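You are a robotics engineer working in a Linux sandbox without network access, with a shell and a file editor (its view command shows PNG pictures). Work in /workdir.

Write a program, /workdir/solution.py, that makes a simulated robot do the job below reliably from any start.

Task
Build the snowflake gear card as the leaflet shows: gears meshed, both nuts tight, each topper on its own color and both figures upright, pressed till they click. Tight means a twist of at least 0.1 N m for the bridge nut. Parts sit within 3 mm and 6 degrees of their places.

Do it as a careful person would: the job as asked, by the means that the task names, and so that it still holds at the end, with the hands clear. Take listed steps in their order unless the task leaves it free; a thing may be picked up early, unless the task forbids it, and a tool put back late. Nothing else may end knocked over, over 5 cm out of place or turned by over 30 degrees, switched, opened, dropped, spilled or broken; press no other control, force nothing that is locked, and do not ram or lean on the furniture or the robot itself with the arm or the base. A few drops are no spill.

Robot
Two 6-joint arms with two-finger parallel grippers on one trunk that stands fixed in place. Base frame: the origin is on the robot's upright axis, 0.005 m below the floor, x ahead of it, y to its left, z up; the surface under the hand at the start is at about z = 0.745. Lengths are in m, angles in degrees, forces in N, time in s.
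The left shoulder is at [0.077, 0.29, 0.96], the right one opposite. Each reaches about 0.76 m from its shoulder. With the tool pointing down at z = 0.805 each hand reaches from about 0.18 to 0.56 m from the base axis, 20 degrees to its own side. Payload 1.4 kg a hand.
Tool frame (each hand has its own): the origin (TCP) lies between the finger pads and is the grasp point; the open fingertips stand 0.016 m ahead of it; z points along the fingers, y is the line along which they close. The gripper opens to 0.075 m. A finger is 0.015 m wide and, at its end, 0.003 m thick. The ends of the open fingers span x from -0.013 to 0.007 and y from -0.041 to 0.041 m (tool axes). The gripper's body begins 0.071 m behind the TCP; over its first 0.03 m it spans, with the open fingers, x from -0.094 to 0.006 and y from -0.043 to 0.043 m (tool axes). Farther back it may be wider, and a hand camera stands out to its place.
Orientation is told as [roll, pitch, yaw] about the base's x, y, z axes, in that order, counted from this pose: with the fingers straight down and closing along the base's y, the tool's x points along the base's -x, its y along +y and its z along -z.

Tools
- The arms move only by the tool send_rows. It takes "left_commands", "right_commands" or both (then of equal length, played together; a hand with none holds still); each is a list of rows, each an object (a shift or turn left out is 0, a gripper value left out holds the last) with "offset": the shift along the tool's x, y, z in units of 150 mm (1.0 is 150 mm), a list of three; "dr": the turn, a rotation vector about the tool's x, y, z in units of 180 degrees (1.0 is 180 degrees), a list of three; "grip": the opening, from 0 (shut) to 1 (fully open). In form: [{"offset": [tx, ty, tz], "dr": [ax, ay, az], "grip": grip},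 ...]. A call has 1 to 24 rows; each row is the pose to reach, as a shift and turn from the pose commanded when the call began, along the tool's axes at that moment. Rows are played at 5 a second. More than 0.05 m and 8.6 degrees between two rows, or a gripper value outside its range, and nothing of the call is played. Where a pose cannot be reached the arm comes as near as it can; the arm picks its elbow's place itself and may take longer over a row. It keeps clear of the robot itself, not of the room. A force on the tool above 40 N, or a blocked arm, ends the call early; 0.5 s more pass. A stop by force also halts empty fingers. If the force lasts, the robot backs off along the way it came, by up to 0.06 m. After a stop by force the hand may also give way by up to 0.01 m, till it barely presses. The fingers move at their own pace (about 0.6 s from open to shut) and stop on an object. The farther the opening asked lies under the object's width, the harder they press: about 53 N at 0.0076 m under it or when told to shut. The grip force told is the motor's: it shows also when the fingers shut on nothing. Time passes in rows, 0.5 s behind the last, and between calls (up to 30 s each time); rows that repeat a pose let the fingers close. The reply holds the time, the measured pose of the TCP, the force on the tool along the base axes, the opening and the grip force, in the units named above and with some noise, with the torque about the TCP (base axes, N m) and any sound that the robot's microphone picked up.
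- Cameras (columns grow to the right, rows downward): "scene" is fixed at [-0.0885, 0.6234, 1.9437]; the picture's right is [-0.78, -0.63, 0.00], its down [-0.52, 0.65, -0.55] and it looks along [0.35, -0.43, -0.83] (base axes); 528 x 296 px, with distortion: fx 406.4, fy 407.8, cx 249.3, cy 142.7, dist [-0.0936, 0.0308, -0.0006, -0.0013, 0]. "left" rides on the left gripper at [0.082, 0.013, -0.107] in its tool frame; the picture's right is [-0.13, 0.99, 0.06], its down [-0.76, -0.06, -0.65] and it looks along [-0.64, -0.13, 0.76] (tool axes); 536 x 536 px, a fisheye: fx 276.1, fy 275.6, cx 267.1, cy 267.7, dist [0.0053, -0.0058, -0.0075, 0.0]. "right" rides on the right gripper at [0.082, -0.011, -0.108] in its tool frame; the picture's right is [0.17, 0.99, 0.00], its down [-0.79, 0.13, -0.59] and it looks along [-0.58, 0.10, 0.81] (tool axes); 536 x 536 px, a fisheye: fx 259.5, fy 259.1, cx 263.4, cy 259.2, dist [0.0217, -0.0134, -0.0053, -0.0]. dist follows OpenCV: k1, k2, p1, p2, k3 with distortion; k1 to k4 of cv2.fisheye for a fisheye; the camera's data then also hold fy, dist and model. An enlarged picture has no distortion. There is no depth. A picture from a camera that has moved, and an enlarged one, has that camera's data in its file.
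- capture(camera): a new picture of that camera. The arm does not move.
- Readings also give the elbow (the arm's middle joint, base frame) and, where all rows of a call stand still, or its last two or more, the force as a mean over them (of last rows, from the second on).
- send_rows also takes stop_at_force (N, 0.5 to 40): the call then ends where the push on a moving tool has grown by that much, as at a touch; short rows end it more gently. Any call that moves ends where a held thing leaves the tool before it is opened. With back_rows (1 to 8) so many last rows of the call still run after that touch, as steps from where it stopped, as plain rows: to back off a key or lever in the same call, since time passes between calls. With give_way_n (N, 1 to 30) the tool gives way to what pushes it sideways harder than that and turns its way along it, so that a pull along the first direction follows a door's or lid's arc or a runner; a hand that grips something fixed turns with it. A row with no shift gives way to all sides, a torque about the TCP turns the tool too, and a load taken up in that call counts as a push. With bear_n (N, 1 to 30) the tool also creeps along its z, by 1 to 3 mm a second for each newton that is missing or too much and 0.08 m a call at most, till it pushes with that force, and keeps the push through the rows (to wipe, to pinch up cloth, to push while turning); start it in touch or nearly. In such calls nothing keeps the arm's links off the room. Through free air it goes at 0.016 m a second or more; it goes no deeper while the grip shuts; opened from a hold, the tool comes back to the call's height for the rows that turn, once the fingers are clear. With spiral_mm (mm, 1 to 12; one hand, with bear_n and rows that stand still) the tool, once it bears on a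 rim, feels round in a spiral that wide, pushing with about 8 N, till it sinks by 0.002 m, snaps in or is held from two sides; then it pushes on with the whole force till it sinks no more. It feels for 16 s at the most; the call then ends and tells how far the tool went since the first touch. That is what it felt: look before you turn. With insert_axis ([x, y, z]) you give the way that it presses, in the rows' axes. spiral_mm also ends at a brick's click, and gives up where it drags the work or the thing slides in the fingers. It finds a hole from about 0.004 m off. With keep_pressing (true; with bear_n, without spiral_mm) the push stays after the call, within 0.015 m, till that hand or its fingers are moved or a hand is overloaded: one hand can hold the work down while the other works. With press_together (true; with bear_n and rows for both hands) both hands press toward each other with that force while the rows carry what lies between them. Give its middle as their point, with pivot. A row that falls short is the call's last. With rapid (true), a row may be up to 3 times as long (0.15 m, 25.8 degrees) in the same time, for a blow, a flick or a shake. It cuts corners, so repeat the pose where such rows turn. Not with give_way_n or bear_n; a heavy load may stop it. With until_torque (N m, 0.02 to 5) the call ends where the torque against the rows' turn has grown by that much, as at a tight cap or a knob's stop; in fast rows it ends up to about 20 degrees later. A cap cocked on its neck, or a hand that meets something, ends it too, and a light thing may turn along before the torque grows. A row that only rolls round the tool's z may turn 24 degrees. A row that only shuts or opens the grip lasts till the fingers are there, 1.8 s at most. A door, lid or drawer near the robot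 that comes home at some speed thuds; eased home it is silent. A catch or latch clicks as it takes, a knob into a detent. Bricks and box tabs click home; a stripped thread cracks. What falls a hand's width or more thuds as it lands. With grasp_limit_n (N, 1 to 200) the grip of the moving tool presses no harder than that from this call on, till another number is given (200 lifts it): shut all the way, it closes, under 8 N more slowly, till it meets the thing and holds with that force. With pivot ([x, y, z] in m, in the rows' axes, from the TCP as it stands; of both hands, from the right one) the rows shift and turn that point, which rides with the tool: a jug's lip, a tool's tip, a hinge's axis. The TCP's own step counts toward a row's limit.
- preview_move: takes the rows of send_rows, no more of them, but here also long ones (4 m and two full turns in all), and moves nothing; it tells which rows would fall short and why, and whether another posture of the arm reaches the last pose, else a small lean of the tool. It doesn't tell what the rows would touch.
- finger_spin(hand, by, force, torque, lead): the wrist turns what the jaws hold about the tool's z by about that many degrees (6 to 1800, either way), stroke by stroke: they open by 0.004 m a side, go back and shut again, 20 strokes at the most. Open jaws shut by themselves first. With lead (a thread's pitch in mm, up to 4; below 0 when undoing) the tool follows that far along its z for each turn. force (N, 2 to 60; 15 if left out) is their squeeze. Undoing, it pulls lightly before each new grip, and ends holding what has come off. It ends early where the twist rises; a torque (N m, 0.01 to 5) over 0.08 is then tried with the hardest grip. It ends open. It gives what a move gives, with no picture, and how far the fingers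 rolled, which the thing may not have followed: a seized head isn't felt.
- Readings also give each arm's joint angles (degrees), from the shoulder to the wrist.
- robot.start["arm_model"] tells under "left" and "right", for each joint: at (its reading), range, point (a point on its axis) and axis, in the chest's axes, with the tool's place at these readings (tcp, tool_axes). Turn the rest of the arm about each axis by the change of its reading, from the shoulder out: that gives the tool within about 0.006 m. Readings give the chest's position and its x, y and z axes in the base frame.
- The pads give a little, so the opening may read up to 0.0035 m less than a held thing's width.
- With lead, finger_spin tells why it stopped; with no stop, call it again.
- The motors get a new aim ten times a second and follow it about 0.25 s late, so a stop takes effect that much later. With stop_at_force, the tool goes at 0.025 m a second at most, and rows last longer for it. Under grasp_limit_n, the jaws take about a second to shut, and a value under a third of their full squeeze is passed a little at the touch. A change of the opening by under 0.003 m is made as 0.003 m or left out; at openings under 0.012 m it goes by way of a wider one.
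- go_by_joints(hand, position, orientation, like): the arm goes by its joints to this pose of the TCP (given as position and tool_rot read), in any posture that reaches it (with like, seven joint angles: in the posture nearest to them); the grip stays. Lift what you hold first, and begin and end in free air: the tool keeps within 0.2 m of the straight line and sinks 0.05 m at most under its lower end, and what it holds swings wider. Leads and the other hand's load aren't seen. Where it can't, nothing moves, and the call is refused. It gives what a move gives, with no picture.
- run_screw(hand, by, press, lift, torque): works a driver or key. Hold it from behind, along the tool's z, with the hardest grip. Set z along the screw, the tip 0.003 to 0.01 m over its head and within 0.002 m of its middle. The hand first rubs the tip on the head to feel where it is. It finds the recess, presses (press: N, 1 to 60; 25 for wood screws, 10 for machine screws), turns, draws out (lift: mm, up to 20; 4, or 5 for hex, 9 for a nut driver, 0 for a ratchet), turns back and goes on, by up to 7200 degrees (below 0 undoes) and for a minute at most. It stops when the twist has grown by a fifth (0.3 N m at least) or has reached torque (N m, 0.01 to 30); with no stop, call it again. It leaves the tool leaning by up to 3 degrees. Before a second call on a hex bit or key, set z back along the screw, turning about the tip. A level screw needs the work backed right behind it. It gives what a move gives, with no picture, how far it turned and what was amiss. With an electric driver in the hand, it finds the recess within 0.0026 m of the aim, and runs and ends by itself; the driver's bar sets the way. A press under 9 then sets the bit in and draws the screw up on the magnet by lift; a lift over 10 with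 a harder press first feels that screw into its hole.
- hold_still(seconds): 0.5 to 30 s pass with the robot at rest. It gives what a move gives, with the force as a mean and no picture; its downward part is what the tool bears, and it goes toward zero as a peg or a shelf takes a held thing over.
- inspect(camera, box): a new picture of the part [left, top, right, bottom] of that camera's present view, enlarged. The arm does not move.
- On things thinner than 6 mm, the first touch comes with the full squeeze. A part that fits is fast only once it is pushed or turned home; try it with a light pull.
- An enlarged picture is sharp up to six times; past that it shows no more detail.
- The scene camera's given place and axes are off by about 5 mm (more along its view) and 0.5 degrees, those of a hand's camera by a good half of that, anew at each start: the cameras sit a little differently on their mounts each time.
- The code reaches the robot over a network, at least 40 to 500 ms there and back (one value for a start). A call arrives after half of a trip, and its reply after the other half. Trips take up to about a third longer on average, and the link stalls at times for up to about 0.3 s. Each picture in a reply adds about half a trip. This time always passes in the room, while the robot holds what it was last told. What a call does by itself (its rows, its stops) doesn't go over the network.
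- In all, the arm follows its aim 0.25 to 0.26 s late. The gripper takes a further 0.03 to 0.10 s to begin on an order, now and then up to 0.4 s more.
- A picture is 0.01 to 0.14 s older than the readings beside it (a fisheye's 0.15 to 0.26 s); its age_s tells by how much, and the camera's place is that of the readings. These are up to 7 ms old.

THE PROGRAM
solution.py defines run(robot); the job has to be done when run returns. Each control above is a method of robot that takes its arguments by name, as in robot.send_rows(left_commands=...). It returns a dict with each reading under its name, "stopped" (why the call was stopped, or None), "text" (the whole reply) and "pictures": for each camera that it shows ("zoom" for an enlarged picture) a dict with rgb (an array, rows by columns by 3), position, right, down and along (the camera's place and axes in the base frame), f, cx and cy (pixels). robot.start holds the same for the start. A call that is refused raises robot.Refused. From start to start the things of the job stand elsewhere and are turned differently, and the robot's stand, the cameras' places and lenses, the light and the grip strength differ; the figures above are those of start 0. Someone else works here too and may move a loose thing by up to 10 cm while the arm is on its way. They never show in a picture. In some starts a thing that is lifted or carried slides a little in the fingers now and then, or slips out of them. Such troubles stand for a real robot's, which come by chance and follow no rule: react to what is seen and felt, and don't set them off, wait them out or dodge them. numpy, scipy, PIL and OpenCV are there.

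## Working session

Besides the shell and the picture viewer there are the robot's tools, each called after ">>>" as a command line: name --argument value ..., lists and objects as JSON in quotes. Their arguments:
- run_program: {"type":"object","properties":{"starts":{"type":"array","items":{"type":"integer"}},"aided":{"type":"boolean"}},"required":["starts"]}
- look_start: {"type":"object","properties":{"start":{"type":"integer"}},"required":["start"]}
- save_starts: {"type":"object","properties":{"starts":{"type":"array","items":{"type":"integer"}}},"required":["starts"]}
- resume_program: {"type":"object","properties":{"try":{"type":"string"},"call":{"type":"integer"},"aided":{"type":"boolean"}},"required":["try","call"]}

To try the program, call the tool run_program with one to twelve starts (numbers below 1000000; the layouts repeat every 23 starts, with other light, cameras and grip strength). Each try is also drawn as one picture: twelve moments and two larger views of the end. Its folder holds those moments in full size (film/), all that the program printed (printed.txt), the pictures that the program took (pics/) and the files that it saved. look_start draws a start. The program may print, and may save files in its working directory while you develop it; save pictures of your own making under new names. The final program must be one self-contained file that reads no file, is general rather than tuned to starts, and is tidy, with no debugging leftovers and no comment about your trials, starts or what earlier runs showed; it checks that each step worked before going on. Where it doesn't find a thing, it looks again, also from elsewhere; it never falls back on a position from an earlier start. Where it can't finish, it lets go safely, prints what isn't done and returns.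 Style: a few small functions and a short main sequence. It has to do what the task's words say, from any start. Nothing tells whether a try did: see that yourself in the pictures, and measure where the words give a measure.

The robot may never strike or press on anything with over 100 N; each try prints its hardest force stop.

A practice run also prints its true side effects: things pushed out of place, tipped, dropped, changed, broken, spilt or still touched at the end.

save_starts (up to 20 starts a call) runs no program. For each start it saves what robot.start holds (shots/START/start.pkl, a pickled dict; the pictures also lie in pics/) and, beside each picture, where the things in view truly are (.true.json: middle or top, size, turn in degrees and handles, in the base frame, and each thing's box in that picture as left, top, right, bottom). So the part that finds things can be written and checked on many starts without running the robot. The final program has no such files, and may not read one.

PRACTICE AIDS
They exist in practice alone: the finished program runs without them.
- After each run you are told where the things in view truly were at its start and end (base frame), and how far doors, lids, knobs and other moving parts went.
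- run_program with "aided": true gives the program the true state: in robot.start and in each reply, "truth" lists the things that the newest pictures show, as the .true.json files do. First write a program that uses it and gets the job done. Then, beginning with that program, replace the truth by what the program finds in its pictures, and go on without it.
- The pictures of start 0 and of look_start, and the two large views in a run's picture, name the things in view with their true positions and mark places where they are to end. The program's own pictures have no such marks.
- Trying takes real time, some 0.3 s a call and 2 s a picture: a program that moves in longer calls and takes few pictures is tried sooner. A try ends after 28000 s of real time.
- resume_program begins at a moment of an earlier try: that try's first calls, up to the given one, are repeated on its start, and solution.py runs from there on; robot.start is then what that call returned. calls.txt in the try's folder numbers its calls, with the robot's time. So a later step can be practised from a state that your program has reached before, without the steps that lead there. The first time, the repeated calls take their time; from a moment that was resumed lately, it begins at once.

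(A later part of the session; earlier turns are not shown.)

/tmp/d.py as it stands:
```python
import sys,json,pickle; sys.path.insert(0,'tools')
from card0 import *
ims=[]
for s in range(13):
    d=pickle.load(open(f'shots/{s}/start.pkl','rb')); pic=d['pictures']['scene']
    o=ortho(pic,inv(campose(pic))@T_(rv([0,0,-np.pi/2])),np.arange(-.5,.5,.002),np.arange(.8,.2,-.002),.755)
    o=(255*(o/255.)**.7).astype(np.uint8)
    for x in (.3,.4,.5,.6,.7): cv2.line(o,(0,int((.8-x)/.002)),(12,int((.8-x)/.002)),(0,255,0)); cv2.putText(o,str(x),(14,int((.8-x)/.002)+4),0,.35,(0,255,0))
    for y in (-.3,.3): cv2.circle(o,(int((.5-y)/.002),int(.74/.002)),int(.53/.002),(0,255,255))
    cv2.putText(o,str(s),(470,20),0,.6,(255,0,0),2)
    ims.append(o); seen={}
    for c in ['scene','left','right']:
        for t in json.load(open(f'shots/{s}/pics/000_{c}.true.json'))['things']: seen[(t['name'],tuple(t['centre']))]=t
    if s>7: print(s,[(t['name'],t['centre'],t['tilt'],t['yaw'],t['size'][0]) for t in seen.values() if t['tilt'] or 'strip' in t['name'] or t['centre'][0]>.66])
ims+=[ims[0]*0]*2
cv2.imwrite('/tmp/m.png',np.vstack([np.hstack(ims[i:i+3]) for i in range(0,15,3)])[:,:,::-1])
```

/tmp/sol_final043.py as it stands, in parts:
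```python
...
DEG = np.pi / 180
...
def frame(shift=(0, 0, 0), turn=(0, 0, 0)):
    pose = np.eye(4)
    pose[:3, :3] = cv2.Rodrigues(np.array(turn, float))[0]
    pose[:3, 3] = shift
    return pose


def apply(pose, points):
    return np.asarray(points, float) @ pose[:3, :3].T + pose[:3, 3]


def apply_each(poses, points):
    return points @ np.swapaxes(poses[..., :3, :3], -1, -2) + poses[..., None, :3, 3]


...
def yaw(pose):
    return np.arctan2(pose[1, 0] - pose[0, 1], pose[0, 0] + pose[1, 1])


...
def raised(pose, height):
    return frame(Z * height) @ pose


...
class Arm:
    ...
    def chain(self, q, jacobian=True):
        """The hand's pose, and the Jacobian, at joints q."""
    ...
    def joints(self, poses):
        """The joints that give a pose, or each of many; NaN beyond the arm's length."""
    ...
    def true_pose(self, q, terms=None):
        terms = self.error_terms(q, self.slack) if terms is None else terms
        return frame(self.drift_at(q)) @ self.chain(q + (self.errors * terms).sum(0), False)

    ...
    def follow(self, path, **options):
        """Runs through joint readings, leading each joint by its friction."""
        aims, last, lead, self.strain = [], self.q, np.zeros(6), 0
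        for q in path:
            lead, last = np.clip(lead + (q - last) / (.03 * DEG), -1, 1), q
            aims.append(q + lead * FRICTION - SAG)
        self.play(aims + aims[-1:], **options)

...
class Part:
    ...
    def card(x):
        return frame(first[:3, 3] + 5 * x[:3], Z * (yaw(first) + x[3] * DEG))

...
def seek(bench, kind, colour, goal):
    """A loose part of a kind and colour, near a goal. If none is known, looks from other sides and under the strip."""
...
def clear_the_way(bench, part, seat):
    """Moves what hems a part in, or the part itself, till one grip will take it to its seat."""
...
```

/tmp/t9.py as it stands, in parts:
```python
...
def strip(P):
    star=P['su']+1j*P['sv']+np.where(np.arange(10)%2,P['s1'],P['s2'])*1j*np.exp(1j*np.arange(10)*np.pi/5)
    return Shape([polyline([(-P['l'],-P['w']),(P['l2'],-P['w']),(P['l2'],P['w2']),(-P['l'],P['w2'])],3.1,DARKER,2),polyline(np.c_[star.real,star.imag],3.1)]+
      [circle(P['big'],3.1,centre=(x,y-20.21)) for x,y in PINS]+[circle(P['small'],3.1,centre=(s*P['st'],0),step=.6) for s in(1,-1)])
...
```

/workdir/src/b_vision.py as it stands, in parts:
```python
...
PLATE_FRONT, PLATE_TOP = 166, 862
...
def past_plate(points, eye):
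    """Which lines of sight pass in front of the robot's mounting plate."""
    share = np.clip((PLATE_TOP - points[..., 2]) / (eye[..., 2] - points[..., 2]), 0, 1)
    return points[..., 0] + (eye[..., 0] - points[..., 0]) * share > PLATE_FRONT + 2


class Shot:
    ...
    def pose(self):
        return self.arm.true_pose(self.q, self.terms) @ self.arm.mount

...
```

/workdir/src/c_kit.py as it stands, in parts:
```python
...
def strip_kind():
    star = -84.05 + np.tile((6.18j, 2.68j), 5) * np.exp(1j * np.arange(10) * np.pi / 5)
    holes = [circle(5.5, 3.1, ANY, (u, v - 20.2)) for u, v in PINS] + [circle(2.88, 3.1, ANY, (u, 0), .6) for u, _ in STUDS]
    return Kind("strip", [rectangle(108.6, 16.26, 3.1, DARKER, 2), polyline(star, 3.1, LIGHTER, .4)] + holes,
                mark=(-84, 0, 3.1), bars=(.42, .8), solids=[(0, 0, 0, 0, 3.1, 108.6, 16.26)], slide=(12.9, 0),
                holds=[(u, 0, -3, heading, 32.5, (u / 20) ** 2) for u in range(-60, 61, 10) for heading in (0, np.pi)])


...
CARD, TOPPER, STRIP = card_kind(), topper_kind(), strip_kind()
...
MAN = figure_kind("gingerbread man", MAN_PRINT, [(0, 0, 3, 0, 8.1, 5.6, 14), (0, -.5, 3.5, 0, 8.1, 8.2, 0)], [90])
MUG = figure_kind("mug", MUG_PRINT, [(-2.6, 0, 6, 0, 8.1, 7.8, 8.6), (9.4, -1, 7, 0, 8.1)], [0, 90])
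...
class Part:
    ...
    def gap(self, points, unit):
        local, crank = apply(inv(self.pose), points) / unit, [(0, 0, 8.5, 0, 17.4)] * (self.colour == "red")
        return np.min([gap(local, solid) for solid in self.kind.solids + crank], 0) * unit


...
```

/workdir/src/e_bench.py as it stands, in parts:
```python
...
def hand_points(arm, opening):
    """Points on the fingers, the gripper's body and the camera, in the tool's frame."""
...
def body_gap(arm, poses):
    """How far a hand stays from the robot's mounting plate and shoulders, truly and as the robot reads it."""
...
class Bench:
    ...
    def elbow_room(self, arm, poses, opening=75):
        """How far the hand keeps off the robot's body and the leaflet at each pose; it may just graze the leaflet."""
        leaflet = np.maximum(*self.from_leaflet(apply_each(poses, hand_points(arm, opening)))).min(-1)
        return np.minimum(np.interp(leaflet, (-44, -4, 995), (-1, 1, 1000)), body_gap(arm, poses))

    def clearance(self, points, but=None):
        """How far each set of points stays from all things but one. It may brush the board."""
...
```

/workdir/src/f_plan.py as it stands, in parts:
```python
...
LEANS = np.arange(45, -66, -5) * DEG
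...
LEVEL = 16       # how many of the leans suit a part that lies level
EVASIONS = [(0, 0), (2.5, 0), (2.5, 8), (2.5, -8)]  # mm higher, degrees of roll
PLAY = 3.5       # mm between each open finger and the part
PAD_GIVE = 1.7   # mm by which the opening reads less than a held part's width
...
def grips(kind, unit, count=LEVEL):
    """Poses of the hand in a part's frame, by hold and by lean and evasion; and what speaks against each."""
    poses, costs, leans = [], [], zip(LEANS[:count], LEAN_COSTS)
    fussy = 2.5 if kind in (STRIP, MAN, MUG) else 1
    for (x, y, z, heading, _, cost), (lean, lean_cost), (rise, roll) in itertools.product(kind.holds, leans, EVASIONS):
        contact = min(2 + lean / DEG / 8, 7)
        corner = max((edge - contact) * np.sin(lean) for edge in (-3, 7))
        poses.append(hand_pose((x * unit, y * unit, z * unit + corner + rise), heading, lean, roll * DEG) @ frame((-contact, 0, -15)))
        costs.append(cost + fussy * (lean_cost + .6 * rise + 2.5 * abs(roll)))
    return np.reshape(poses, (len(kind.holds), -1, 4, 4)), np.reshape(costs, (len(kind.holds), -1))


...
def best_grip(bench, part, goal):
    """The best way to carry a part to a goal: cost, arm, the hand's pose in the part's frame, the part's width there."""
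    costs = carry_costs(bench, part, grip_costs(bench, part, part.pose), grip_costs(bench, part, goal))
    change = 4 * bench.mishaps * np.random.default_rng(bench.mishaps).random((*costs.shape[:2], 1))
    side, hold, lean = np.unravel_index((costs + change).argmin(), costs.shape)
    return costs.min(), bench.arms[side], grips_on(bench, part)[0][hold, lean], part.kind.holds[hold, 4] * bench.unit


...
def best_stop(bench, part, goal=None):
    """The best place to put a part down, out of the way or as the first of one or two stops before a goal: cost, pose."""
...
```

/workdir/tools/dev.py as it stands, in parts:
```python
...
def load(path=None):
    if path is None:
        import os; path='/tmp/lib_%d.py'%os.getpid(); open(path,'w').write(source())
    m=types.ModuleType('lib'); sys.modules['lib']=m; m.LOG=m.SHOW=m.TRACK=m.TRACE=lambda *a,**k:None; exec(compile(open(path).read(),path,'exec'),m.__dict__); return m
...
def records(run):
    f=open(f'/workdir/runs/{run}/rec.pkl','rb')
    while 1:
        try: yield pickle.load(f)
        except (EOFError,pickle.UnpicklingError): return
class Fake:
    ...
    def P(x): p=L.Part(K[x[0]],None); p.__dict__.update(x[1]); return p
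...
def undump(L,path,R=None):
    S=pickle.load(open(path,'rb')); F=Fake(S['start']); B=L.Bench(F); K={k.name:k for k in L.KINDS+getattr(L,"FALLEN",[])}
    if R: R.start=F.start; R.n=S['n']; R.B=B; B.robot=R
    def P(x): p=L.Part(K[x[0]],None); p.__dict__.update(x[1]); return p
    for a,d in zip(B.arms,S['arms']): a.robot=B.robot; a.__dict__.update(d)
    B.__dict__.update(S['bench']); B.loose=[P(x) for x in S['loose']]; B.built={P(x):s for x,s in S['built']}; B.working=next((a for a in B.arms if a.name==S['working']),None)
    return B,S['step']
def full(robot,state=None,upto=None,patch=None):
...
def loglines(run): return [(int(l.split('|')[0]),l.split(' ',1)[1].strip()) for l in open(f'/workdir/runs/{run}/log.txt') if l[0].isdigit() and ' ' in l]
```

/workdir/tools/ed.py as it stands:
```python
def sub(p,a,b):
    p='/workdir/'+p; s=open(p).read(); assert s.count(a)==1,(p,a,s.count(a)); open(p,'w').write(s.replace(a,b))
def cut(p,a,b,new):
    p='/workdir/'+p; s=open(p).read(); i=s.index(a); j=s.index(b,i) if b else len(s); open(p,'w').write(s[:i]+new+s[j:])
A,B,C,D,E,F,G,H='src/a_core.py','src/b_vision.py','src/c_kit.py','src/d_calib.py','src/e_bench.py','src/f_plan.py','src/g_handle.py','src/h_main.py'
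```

View /tmp/m.png

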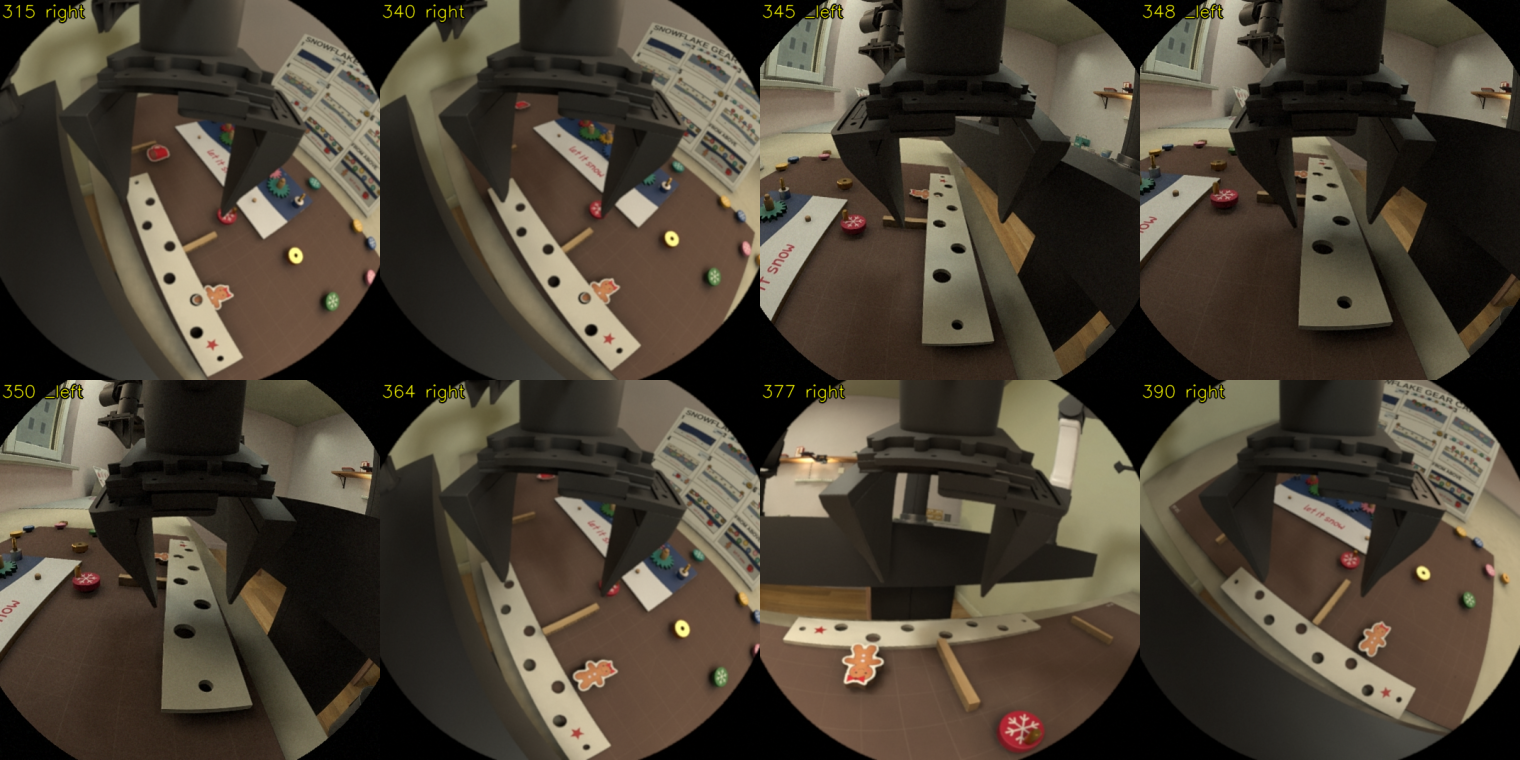

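```bash
cd /workdir && cat > /tmp/a9.py <<'E'
import sys; sys.path.insert(0,'/workdir/tools')
from dev import *
L=load(); from lib import *
B,_=undump(L,'/workdir/runs/041_start126/state_338.pkl'); p=[p for p in B.loose if p.kind is STRIP][0]; B.loose=[q for q in B.loose if q.kind is not MUG]
print(p.pose[:3,3],yaw(p.pose)/DEG,B.board[0][:3,3],[a.drift for a in B.arms])
STRIP.holds=np.array([(u,0,-3,h,32.5,(u/20)**2) for u in range(-100,101,20) for h in(0,np.pi)])
for pose in(p.pose,frame((196,-37,B.board[0][2,3]),Z*(yaw(p.pose)+3*DEG))):
  p.pose=pose; print('--- margin/air/room by lean',LEANS[:16:2]/DEG)
  for arm in B.arms:
    poses=p.pose@grips(STRIP,B.unit)[0][:,::8]; opening=32.5*B.unit+7
    margin=np.minimum(arm.margin(poses),arm.margin(raised(poses,40)))/DEG; P=poses.reshape(-1,4,4)
    air=np.minimum(B.elbow_room(arm,P,opening),body_gap(arm,raised(P,30))).reshape(margin.shape); room=B.clearance(apply_each(P,hand_points(arm,opening)),p).reshape(margin.shape); ins=past_plate(P[:,:3,3]-12*X,raised(P@arm.mount,30)[:,:3,3]).reshape(margin.shape)
    for h in range(len(poses)):
        if margin[h].max()>0 and air[h][margin[h]>0].max()>-22: print(arm.name[0],'%4d'%STRIP.holds[h,0],'%4d'%int(yaw(poses[h,4]@frame(turn=Y*np.pi))/DEG),' '.join('%2d/%3d/%2d%s'%(m,a,r,'* '[int(i)]) if m>0 else '    .     ' for m,a,r,i in list(zip(margin[h],air[h],room[h],ins[h]))))
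E
python /tmp/a9.py; grep -hA9 "PICK strip" runs/03[3-9]*_start{11,103}/log.txt | grep -E "PICK|gripped|TROUB" | cut -c1-110; echo; for f in runs/0[34]*/log.txt; do awk -v f=${f:5:12} '/PICK strip/{p=$0} /PICK [^s]|PICK spacer/{p=""} p&&/gripped/{ if (p !~ /roll -?0 /) print f,p,$0; p=""}' $f; done | sed -E 's/[0-9]+\|[0-9]+//g; s/  */ /g; s/PICK strip None//' | cut -c1-130 | tail -20
```

```text
[218.19 -39.02 766.25] 81.03646735101178 [416.82  43.7  755.84] [array([-2.56,  0.25,  0.03]), array([ 6.19,  0.26, -1.33])]
--- margin/air/room by lean [ 45.  35.  25.  15.   5.  -5. -15. -25.]
l  -20  -98 39/-18/10  47/-22/10  57/-24/10  52/-27/10  39/-30/10  25/-32/10  10/-33/10      .     
l    0  -98 34/-15/ 1  43/-18/ 1  52/-21/ 1  54/-23/ 1  42/-26/ 1  29/-28/ 1  16/-30/ 2   1/-31/ 1 
l   20  -98 31/-11/ 8  38/-14/ 6  47/-17/ 6  56/-19/ 7  44/-22/ 6  32/-24/ 6  20/-26/ 7   7/-27/ 6 
l   40  -98 27/ -7/ 8  34/-10/ 9  42/-13/ 9  51/-16/ 9  46/-18/ 9  35/-20/ 9  24/-22/ 9  12/-23/ 9 
l   60  -98 25/ -3/ 9  31/ -6/ 9  38/ -9/ 9  46/-12/ 9  48/-14/ 9  38/-16/ 9  28/-18/ 9  17/-19/ 9 
l   80   81     .          .          .          .          .          .          .       1/  5/ 9 
l   80  -98 22/  0/ 9  28/ -2/ 9  35/ -5/ 9  42/ -8/ 9  50/-10/ 9  40/-12/ 9  31/-14/ 9  21/-15/ 9 
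l  100   81     .          .          .          .          .          .       2/  7/ 8   7/  9/ 8 
l  100  -98 21/  4/ 8  26/  1/ 8  31/ -1/ 8  38/ -4/ 8  45/ -6/ 8  43/ -9/ 8  34/-10/ 8  24/-11/ 8 
r  -40   81  5/-30/10  13/-28/10  22/-27/10  32/-25/10  41/-23/10  43/-22/10  33/-20/10  22/-19/10 
r  -20   81  9/-26/10  18/-25/10  27/-23/10  37/-21/10  47/-20/10  41/-18/10  30/-16/10  18/-15/10 
r    0   81 13/-22/ 1  22/-21/ 1  32/-19/ 1  43/-17/ 2  50/-16/ 1  38/-14/ 1  26/-12/ 1  14/-11/ 1 
r   20   81 18/-19/ 7  28/-17/ 8  38/-15/ 9  49/-14/ 9  48/-12/ 9  36/-10/ 8  23/ -9/ 7   9/ -7/ 6 
r   40   81 23/-15/ 9  33/-13/ 9  44/-11/ 9  55/-10/ 9  46/ -8/ 9  32/ -6/ 9  18/ -5/ 9   3/ -3/ 9 
r   60   81 29/-11/ 9  39/ -9/ 9  50/ -8/ 9  57/ -6/ 9  43/ -4/ 9  28/ -2/ 9  13/ -1/ 9      .     
r   80   81 34/ -7/ 9  45/ -5/ 9  56/ -4/ 9  55/ -2/ 9  39/  0/ 9  24/  0/ 9   6/  2/ 9      .     
r  100   81 40/ -3/ 8  51/ -1/ 8  63/  0/ 8  52/  1/ 8  36/  3/ 8  18/  4/ 8      .          .     
--- margin/air/room by lean [ 45.  35.  25.  15.   5.  -5. -15. -25.]
l  100   84     .          .          .          .          .          .          .       0/-20/ 0 
285|570 PICK strip None 15.8 right lean 0 roll 0 [221.11 -36.69 766.08]
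288|605 TROUBLE 0 play:223 < follow:246 < swing:260 < swing:887 < travel:896 < take:1259 < relay:1289 < clear_
301|638 PICK strip None 15.7 right lean 0 roll 0 [221.15 -36.46 766.36]
304|673 TROUBLE 1 play:223 < follow:246 < swing:260 < swing:887 < travel:896 < take:1259 < relay:1289 < clear_
317|705 PICK strip None 15.7 right lean -5 roll 0 [221.14 -36.33 767.08]
322|742 TROUBLE 2 play:223 < follow:246 < glide:268 < take:1261 < relay:1289 < clear_the_way:1327 < fit_part:1
335|775 PICK strip None 16.1 right lean 0 roll 0 [220.67 -36.67 766.38]
340|812 TROUBLE 3 play:223 < follow:246 < glide:268 < take:1261 < relay:1289 < clear_the_way:1327 < fit_part:1
353|844 PICK strip None 15.6 right lean 0 roll 0 [221.14 -36.37 766.5 ]
356|879 TROUBLE 4 play:223 < follow:246 < swing:260 < swing:887 < travel:896 < take:1259 < relay:1289 < clear_
369|911 PICK strip None 15.3 right lean 0 roll 0 [221.4  -36.06 766.45]
374|948 TROUBLE 5 play:223 < follow:246 < glide:268 < take:1261 < relay:1289 < clear_the_way:1327 < fit_part:1
387|980 PICK strip None 15.8 right lean 0 roll 0 [220.89 -36.13 766.56]
392|1017 TROUBLE 6 play:223 < follow:246 < glide:268 < take:1261 < relay:1289 < clear_the_way:1327 < fit_part:
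405|1050 PICK strip None 15.7 right lean 0 roll 0 [220.95 -36.45 766.37]
408|1085 TROUBLE 7 play:223 < follow:246 < swing:260 < swing:887 < travel:896 < take:1259 < relay:1289 < clear
323|699 PICK strip None 65.3 left lean 20 roll -8 [222.25 -35.78 766.96]
331|750   gripped 39.2 of 40.4 [-0.36  0.72 -0.88]
342|775 PICK strip None 8.1 left lean 10 roll 0 [382.06 353.58 755.41]
348|792   gripped 39.2 of 40.4 [1.32 0.38 2.22]
327|621 PICK strip None 45.8 right lean -20 roll 0 [219.9  -36.57 766.42]
332|658 TROUBLE 0 play:223 < follow:249 < glide:271 < straddle:1283 < take:1302 < relay:1326 < clear_the_way:1
349|731 PICK mug None 1.6 left lean 10 roll 0 [299.11 127.05 756.18]
368|786 PICK strip None 50.6 right lean -20 roll 0 [220.02 -36.27 767.04]
373|824 TROUBLE 1 play:223 < follow:249 < glide:271 < straddle:1283 < take:1302 < relay:1326 < clear_the_way:1
386|857 PICK strip None 73.3 left lean 30 roll -8 [219.84 -36.14 766.49]
395|911   gripped 39.2 of 40.2 [-1.83  0.12 -1.21]
406|935 PICK strip None 9.2 left lean 5 roll 0 [470.43 339.79 755.45]
412|950   gripped 39.2 of 40.2 [ 0.42 -1.06  1.39]

032_start3/l  6.4 right lean 35 [390.84 -6.09 762.2 ] gripped 42.9 of 43.9 [-0.14 -0.25 0.13]
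032_start3/l  9.1 left lean 40 [456. 207.58 749.7 ] gripped 42.9 of 43.9 [-0.22 -0.01 0.79]
032_start3/l  9.3 left lean 40 [452.89 207.33 749.52] gripped 42.8 of 43.9 [ 0.7 -0.36 0.2 ]
032_start3/l  8.4 left lean 35 [573.75 9.72 769.21] gripped 42.8 of 43.9 [ 0.11 -0.79 0.43]
032_start3/l  6.3 left lean 45 [578.8 31.7 782.03] gripped 42.8 of 43.9 [-0.92 -0.12 0.56]
032_start3/l  9.4 left lean 40 [479.74 243.48 749.51] gripped 42.9 of 43.9 [-0.7 0.26 0.01]
032_start3/l  9.2 left lean 45 [480.61 243.61 749.32] gripped 42.8 of 43.9 [-0.05 -0.8 0.41]
032_start3/l  10.1 left lean 35 [487.57 184.08 748.83] gripped 42.8 of 43.9 [ 0.32 -0.5 0.24]
032_start5/l  1.8 right lean 20 [ 336.84 -104.66 752.13] gripped 39.6 of 40.8 [-0.31 -0.77 -1.2 ]
032_start6/l  5.9 left lean 35 [399.27 12.26 766.73] gripped 44.3 of 45.3 [ 0.77 -0.72 0.87]
032_start6/l  8.6 left lean 40 [483.97 255.79 753.89] gripped 43.9 of 45.3 [1.35 0.46 1.51]
032_start6/l  8.4 left lean 35 [483.34 256.21 753.98] gripped 43.9 of 45.3 [ 1.55 -0.29 1.12]
032_start6/l  8.4 left lean 30 [482.33 256. 754.06] gripped 44.3 of 45.3 [-0.06 0.31 1.09]
032_start7/l  12.5 left lean 45 [ 402.21 -228.47 758.13] gripped 41.4 of 42.5 [-0.01 1.62 -3.35]
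032_start7/l  3.8 left lean 20 [470.41 309.37 750.04] gripped 41.4 of 42.5 [-0.58 0.5 1.02]
032_start8/l  5.4 left lean -5 [271.22 62.95 757.07] gripped 42.5 of 43.5 [-0.64 0.29 -0.73]
032_start9/l  2.1 left lean 0 [319.31 178.93 749.9 ] gripped 37.9 of 38.9 [-0.47 -0.63 -0.76]
034_start11/  65.3 left lean 20 roll -8 [222.25 -35.78 766.96] gripped 39.2 of 40.4 [-0.36 0.72 -0.88]
038_start103  73.3 left lean 30 roll -8 [219.84 -36.14 766.49] gripped 39.2 of 40.2 [-1.83 0.12 -1.21]
041_start126  72.5 left lean 30 roll -8 [218.97 -36.67 766.47] gripped 39.2 of 40.2 [-1.98 0.42 -1.9 ]
```

```bash
cd /workdir && grep -n "EVASIONS" src/*.py | cut -c1-140; python - <<'E'
import sys; sys.path.insert(0,'/workdir/tools')
from ed import *
sub(F,"EVASIONS = [(0, 0), (2.5, 0), (2.5, 8), (2.5, -8)]  # mm higher, degrees of roll\n","""EVASIONS = [(0, 0, 0), (2.5, 0, 1.5), (2.5, 8, 21.5), (2.5, -8, 21.5)]  # mm higher, degrees of roll, cost
STRIP_EVASIONS = EVASIONS[:2] + [(-1, 8, 7), (-1, -8, 7)]               # the higher finger too has to meet its edge
""")
sub(F,"""    fussy = 2.5 if kind in (STRIP, MAN, MUG) else 1
    for (x, y, z, heading, _, cost), (lean, lean_cost), (rise, roll) in itertools.product(kind.holds, leans, EVASIONS):
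""","""    fussy, evasions = 2.5 if kind in (STRIP, MAN, MUG) else 1, STRIP_EVASIONS if kind is STRIP else EVASIONS
    for (x, y, z, heading, _, cost), (lean, lean_cost), (rise, roll, extra) in itertools.product(kind.holds, leans, evasions):
""")
sub(F,"fussy * (lean_cost + .6 * rise + 2.5 * abs(roll))","fussy * (lean_cost + extra)")
sub(C,"for u in range(-60, 61, 10) for heading in (0, np.pi)])","for u in (-95, -80, *range(-60, 61, 10), 80, 95)\n                       for heading in (0, np.pi)])")
E
cat > /tmp/b1.py <<'E'
import sys; sys.path.insert(0,'/workdir/tools')
from dev import *
L=load(); from lib import *
for run in sys.argv[1:]:
    fs=sorted(glob.glob(f'/workdir/runs/{run}/state_*'),key=lambda f:int(f.split('_')[-1][:-4])); B,_=undump(L,fs[8]); p=[p for p in B.loose if p.kind is STRIP][0]
    goal=B.card@frame(np.array([0,20.2,9.3])*B.unit)
    for B.mishaps in (0,2):
        t=time.time(); d=best_grip(B,p,goal)[0]; c,stop=best_stop(B,p,goal); k,a,g,w=best_grip(B,p,stop if c<d else goal); P=(p.pose@g)[None]
        print(run,B.mishaps,'%.0f %.0f'%(d,c),a.name,'u %.0f lean %.0f roll %.0f'%(apply(g,(2,0,15))[0]/B.unit,np.arcsin(-g[2,0])/DEG,g[2,1]/DEG),'air',np.minimum(body_gap(a,P),body_gap(a,raised(P,30))),'room',B.clearance(apply_each(P,hand_points(a,w+7)),p),'%.0fs'%(time.time()-t),flush=True)
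E
python /tmp/b1.py 041_start126 034_start11 & python /tmp/b1.py 038_start103 042_start137; wait; grep -h "out of reach" runs/03[4-9]*/log.txt runs/04*/log.txt | grep TEXT | cut -c1-260 | head
```

```text
src/f_plan.py:6:EVASIONS = [(0, 0), (2.5, 0), (2.5, 8), (2.5, -8)]  # mm higher, degrees of roll
src/f_plan.py:18:    for (x, y, z, heading, _, cost), (lean, lean_cost), (rise, roll) in itertools.product(kind.holds, leans, EVASIONS):
src/f_plan.py:138:    poses, ways = grips(NUT, bench.unit)[0][:, ::len(EVASIONS)], []
041_start126 0 inf 44 right u 94 lean -5 roll 0 air [3.77] room [8.96] 70s
038_start103 0 inf 40 right u 79 lean -5 roll 0 air [2.44] room [9.75] 70s
041_start126 2 inf 55 right u 94 lean -5 roll 0 air [3.77] room [8.96] 70s
038_start103 2 inf 50 right u 94 lean -5 roll 0 air [5.32] room [9.65] 71s
042_start137 0 10 inf right u 30 lean 0 roll 0 air [24.94] room [10.21] 5s
042_start137 2 12 inf right u 20 lean -5 roll 0 air [24.57] room [10.2] 5s
034_start11 0 inf 40 right u 79 lean -5 roll 0 air [2.6] room [9.95] 45s
034_start11 2 inf 51 right u 94 lean -5 roll 0 air [5.45] room [9.82] 40s
319|690 TEXT right hand out of reach, approached as far as the arm can: row 15 (row 15: joint 6 at its end (1 is at the shoulder); short by 0.002 m and 7.0 degrees)
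337|737 TEXT right hand out of reach, approached as far as the arm can: row 9 (row 9: joint 6 at its end (1 is at the shoulder); short by 0.002 m and 4.0 degrees)
372|827 TEXT right hand out of reach, approached as far as the arm can: row 9 (row 9: joint 6 at its end (1 is at the shoulder); short by 0.002 m and 4.0 degrees)
229|518 TEXT right hand out of reach, approached as far as the arm can: row 1 (row 1: the arm can't take that pose from this posture; short by 0.0 m and 5.0 degrees)
201|518 TEXT left hand out of reach, approached as far as the arm can: row 4 (row 4: the arm would meet the robot's body; short by 0.003 m and 0.0 degrees)
177|416 TEXT left hand out of reach, approached as far as the arm can: row 1 (row 1: the arm can't take that pose from this posture; short by 0.0 m and 4.0 degrees)
330|656 TEXT right hand out of reach, approached as far as the arm can: row 1 (row 1: the arm would meet the robot's body; short by 0.01 m and 1.0 degrees)
371|822 TEXT right hand out of reach, approached as far as the arm can: row 3 (row 3: the arm would meet the robot's body; short by 0.005 m and 0.0 degrees)
358|615 TEXT left hand out of reach, approached as far as the arm can: row 1 (row 1: the arm can't take that pose from this posture; short by 0.0 m and 3.0 degrees)
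388|830 TEXT left hand out of reach, approached as far as the arm can: row 5 (row 5: the arm would meet the robot's body; short by 0.009 m and 5.0 degrees)
```

```bash
cd /workdir && cat > /tmp/b2.py <<'E'
import sys; sys.path.insert(0,'/workdir/tools')
from dev import *
L=load(); from lib import *
def raw(arm,poses):
    balls = apply_each(poses, np.array([(-11, 18, -53), (-11, -18, -53), (-73, 38, -72), (-73, -38, -72), apply(arm.mount, -20 * Z)]))
    solids = [(0, 0, 0, 800, PLATE_TOP, PLATE_FRONT - 13, 520), (60, 300, 62, 800, 1000), (60, -300, 62, 800, 1000)]
    return np.min([gap(balls, solid) - (62, 62, 42, 42, 38) for solid in solids], (0, -1))
for run in sorted(glob.glob('/workdir/runs/03[4-9]*')+glob.glob('/workdir/runs/04[0-2]*')):
    run=run.split('/')[-1]; fs=sorted(glob.glob(f'/workdir/runs/{run}/state_*'),key=lambda f:int(f.split('_')[-1][:-4]))
    if not fs: continue
    B,_=undump(L,fs[0]); bad={n:l for n,l in loglines(run) if "robot's body" in l}; first=int(fs[0].split('_')[-1][:-4]); first=first if _ else 0
    f=open(f'/workdir/runs/{run}/follow.pkl','rb'); D=[]
    while 1:
        try: D.append(pickle.load(f))
        except EOFError: break
    ok=[]
    for d in D:
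        a=B.arms[d['arm']=='right']
        if d['n']>56 and raw(a,a.chain(d['aim'],False))<25:
            r=[raw(a,a.chain(q,False)) for q in d['path']]; k=np.argmin(r); ok.append((round(min(r[k],raw(a,a.chain(d['aim'],False))),1),round(body_gap(a,a.true_pose(d['path'][k])),1),d['n'],a.name))
    if ok and min(ok)[0]<4: print(run,'ok (read gap, model)',[tuple(map(str,o)) for o in sorted(ok)[:2]])
    if bad:
      for n,(name,kw,r,tag) in enumerate(records(run),first):
        if n in bad:
            a=B.arms['right_commands' in kw]; d=[d for d in D if d['n']<n and d['arm']==a.name][-1]; o=a.chain(d['aim'],False); row=int(bad[n].split('row ')[1].split()[0].strip(',:'))
            P=np.array([o@frame(np.array(x['offset'])*150,np.array(x['dr'])*np.pi) for x in kw[a.name+'_commands']]); lo=max(0,row-2)
            print(run,'BAD',n,a.name,row,'read',raw(a,P)[lo:row+1],'model',body_gap(a,np.array([a.true_pose(a.joints(p)) for p in P]))[lo:row+1],bad[n][-34:],'before',round(raw(a,o),1),P[row-1][:3,3])
E
timeout 570 python /tmp/b2.py
```

```text
034_start11 ok (read gap, model) [('0.8', '1.9', '329', 'left'), ('1.8', '7.8', '273', 'right')]
034_start14 ok (read gap, model) [('-4.2', '10.6', '363', 'left'), ('-3.1', '10.1', '365', 'left')]
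034_start22 ok (read gap, model) [('3.8', '3.2', '741', 'right'), ('5.2', '1.4', '743', 'right')]
035_start37 ok (read gap, model) [('-5.1', '4.2', '1725', 'left'), ('-4.4', '4.2', '1726', 'left')]
035_start47 ok (read gap, model) [('3.5', '3.9', '507', 'right'), ('4.1', '4.1', '506', 'right')]
037_start66 BAD 201 left 4 read [40.39 41.21 41.73] model [31.54 32.34 32.85]  short by 0.003 m and 0.0 degrees) before 42.1 [ 341.17 -102.3   775.76]
038_start100 ok (read gap, model) [('3.8', '11.2', '224', 'right'), ('7.5', '14.1', '478', 'right')]
038_start103 ok (read gap, model) [('-4.0', '-0.2', '328', 'right'), ('-3.6', '0.2', '369', 'right')]
038_start103 BAD 330 right 1 read [-5.06 -6.22] model [-2.46 -3.61] ; short by 0.01 m and 1.0 degrees) before -4.0 [224.12  45.05 797.86]
038_start103 BAD 371 right 3 read [-4.88 -5.34 -5.34] model [-2.28 -2.74 -2.74]  short by 0.005 m and 0.0 degrees) before -3.6 [224.33  44.04 788.95]
040_start106 ok (read gap, model) [('-5.1', '4.1', '994', 'left'), ('-2.9', '4.1', '995', 'left')]
040_start110 BAD 388 left 5 read [28.3  28.87 29.68] model [24.7  25.25 26.  ]  short by 0.009 m and 5.0 degrees) before 29.7 [294.59  -1.61 808.92]
040_start115 ok (read gap, model) [('3.4', '12.1', '662', 'left'), ('9.5', '10.6', '683', 'left')]
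041_start116 ok (read gap, model) [('3.3', '3.2', '339', 'right'), ('4.4', '3.5', '330', 'right')]
041_start126 ok (read gap, model) [('-4.4', '-0.3', '341', 'right'), ('-3.2', '-0.3', '349', 'right')]
041_start126 BAD 343 right 1 read [-5.74 -6.54] model [-2.85 -3.64]  short by 0.009 m and 1.0 degrees) before -4.4 [223.38  44.52 797.8 ]
041_start127 ok (read gap, model) [('-3.3', '6.1', '746', 'right'), ('-0.8', '6.5', '748', 'right')]
042_start129 ok (read gap, model) [('-1.6', '11.2', '358', 'left'), ('-1.1', '7.6', '855', 'left')]
```

```bash
cd /workdir && cat > solution.py <<'E'
import sys; sys.path.insert(0,'/workdir/tools')
from dev import *
def patch(L,R,B):
    if R.st%2: L.STRIP.holds[abs(L.STRIP.holds[:,0])>60,5]+=20
    def only(b):
        seat=L.frame(np.array([0,20.2,9.3])*b.unit); p=L.seek(b,L.STRIP,None,b.card@seat); L.clear_the_way(b,p,seat)
    L.leaflet_steps=lambda:[('strip',only)]
def run(robot): full(robot,patch=patch)
E
python -c "print([11+23*k for k in range(7,15)])"
```

```text
[172, 195, 218, 241, 264, 287, 310, 333]
```

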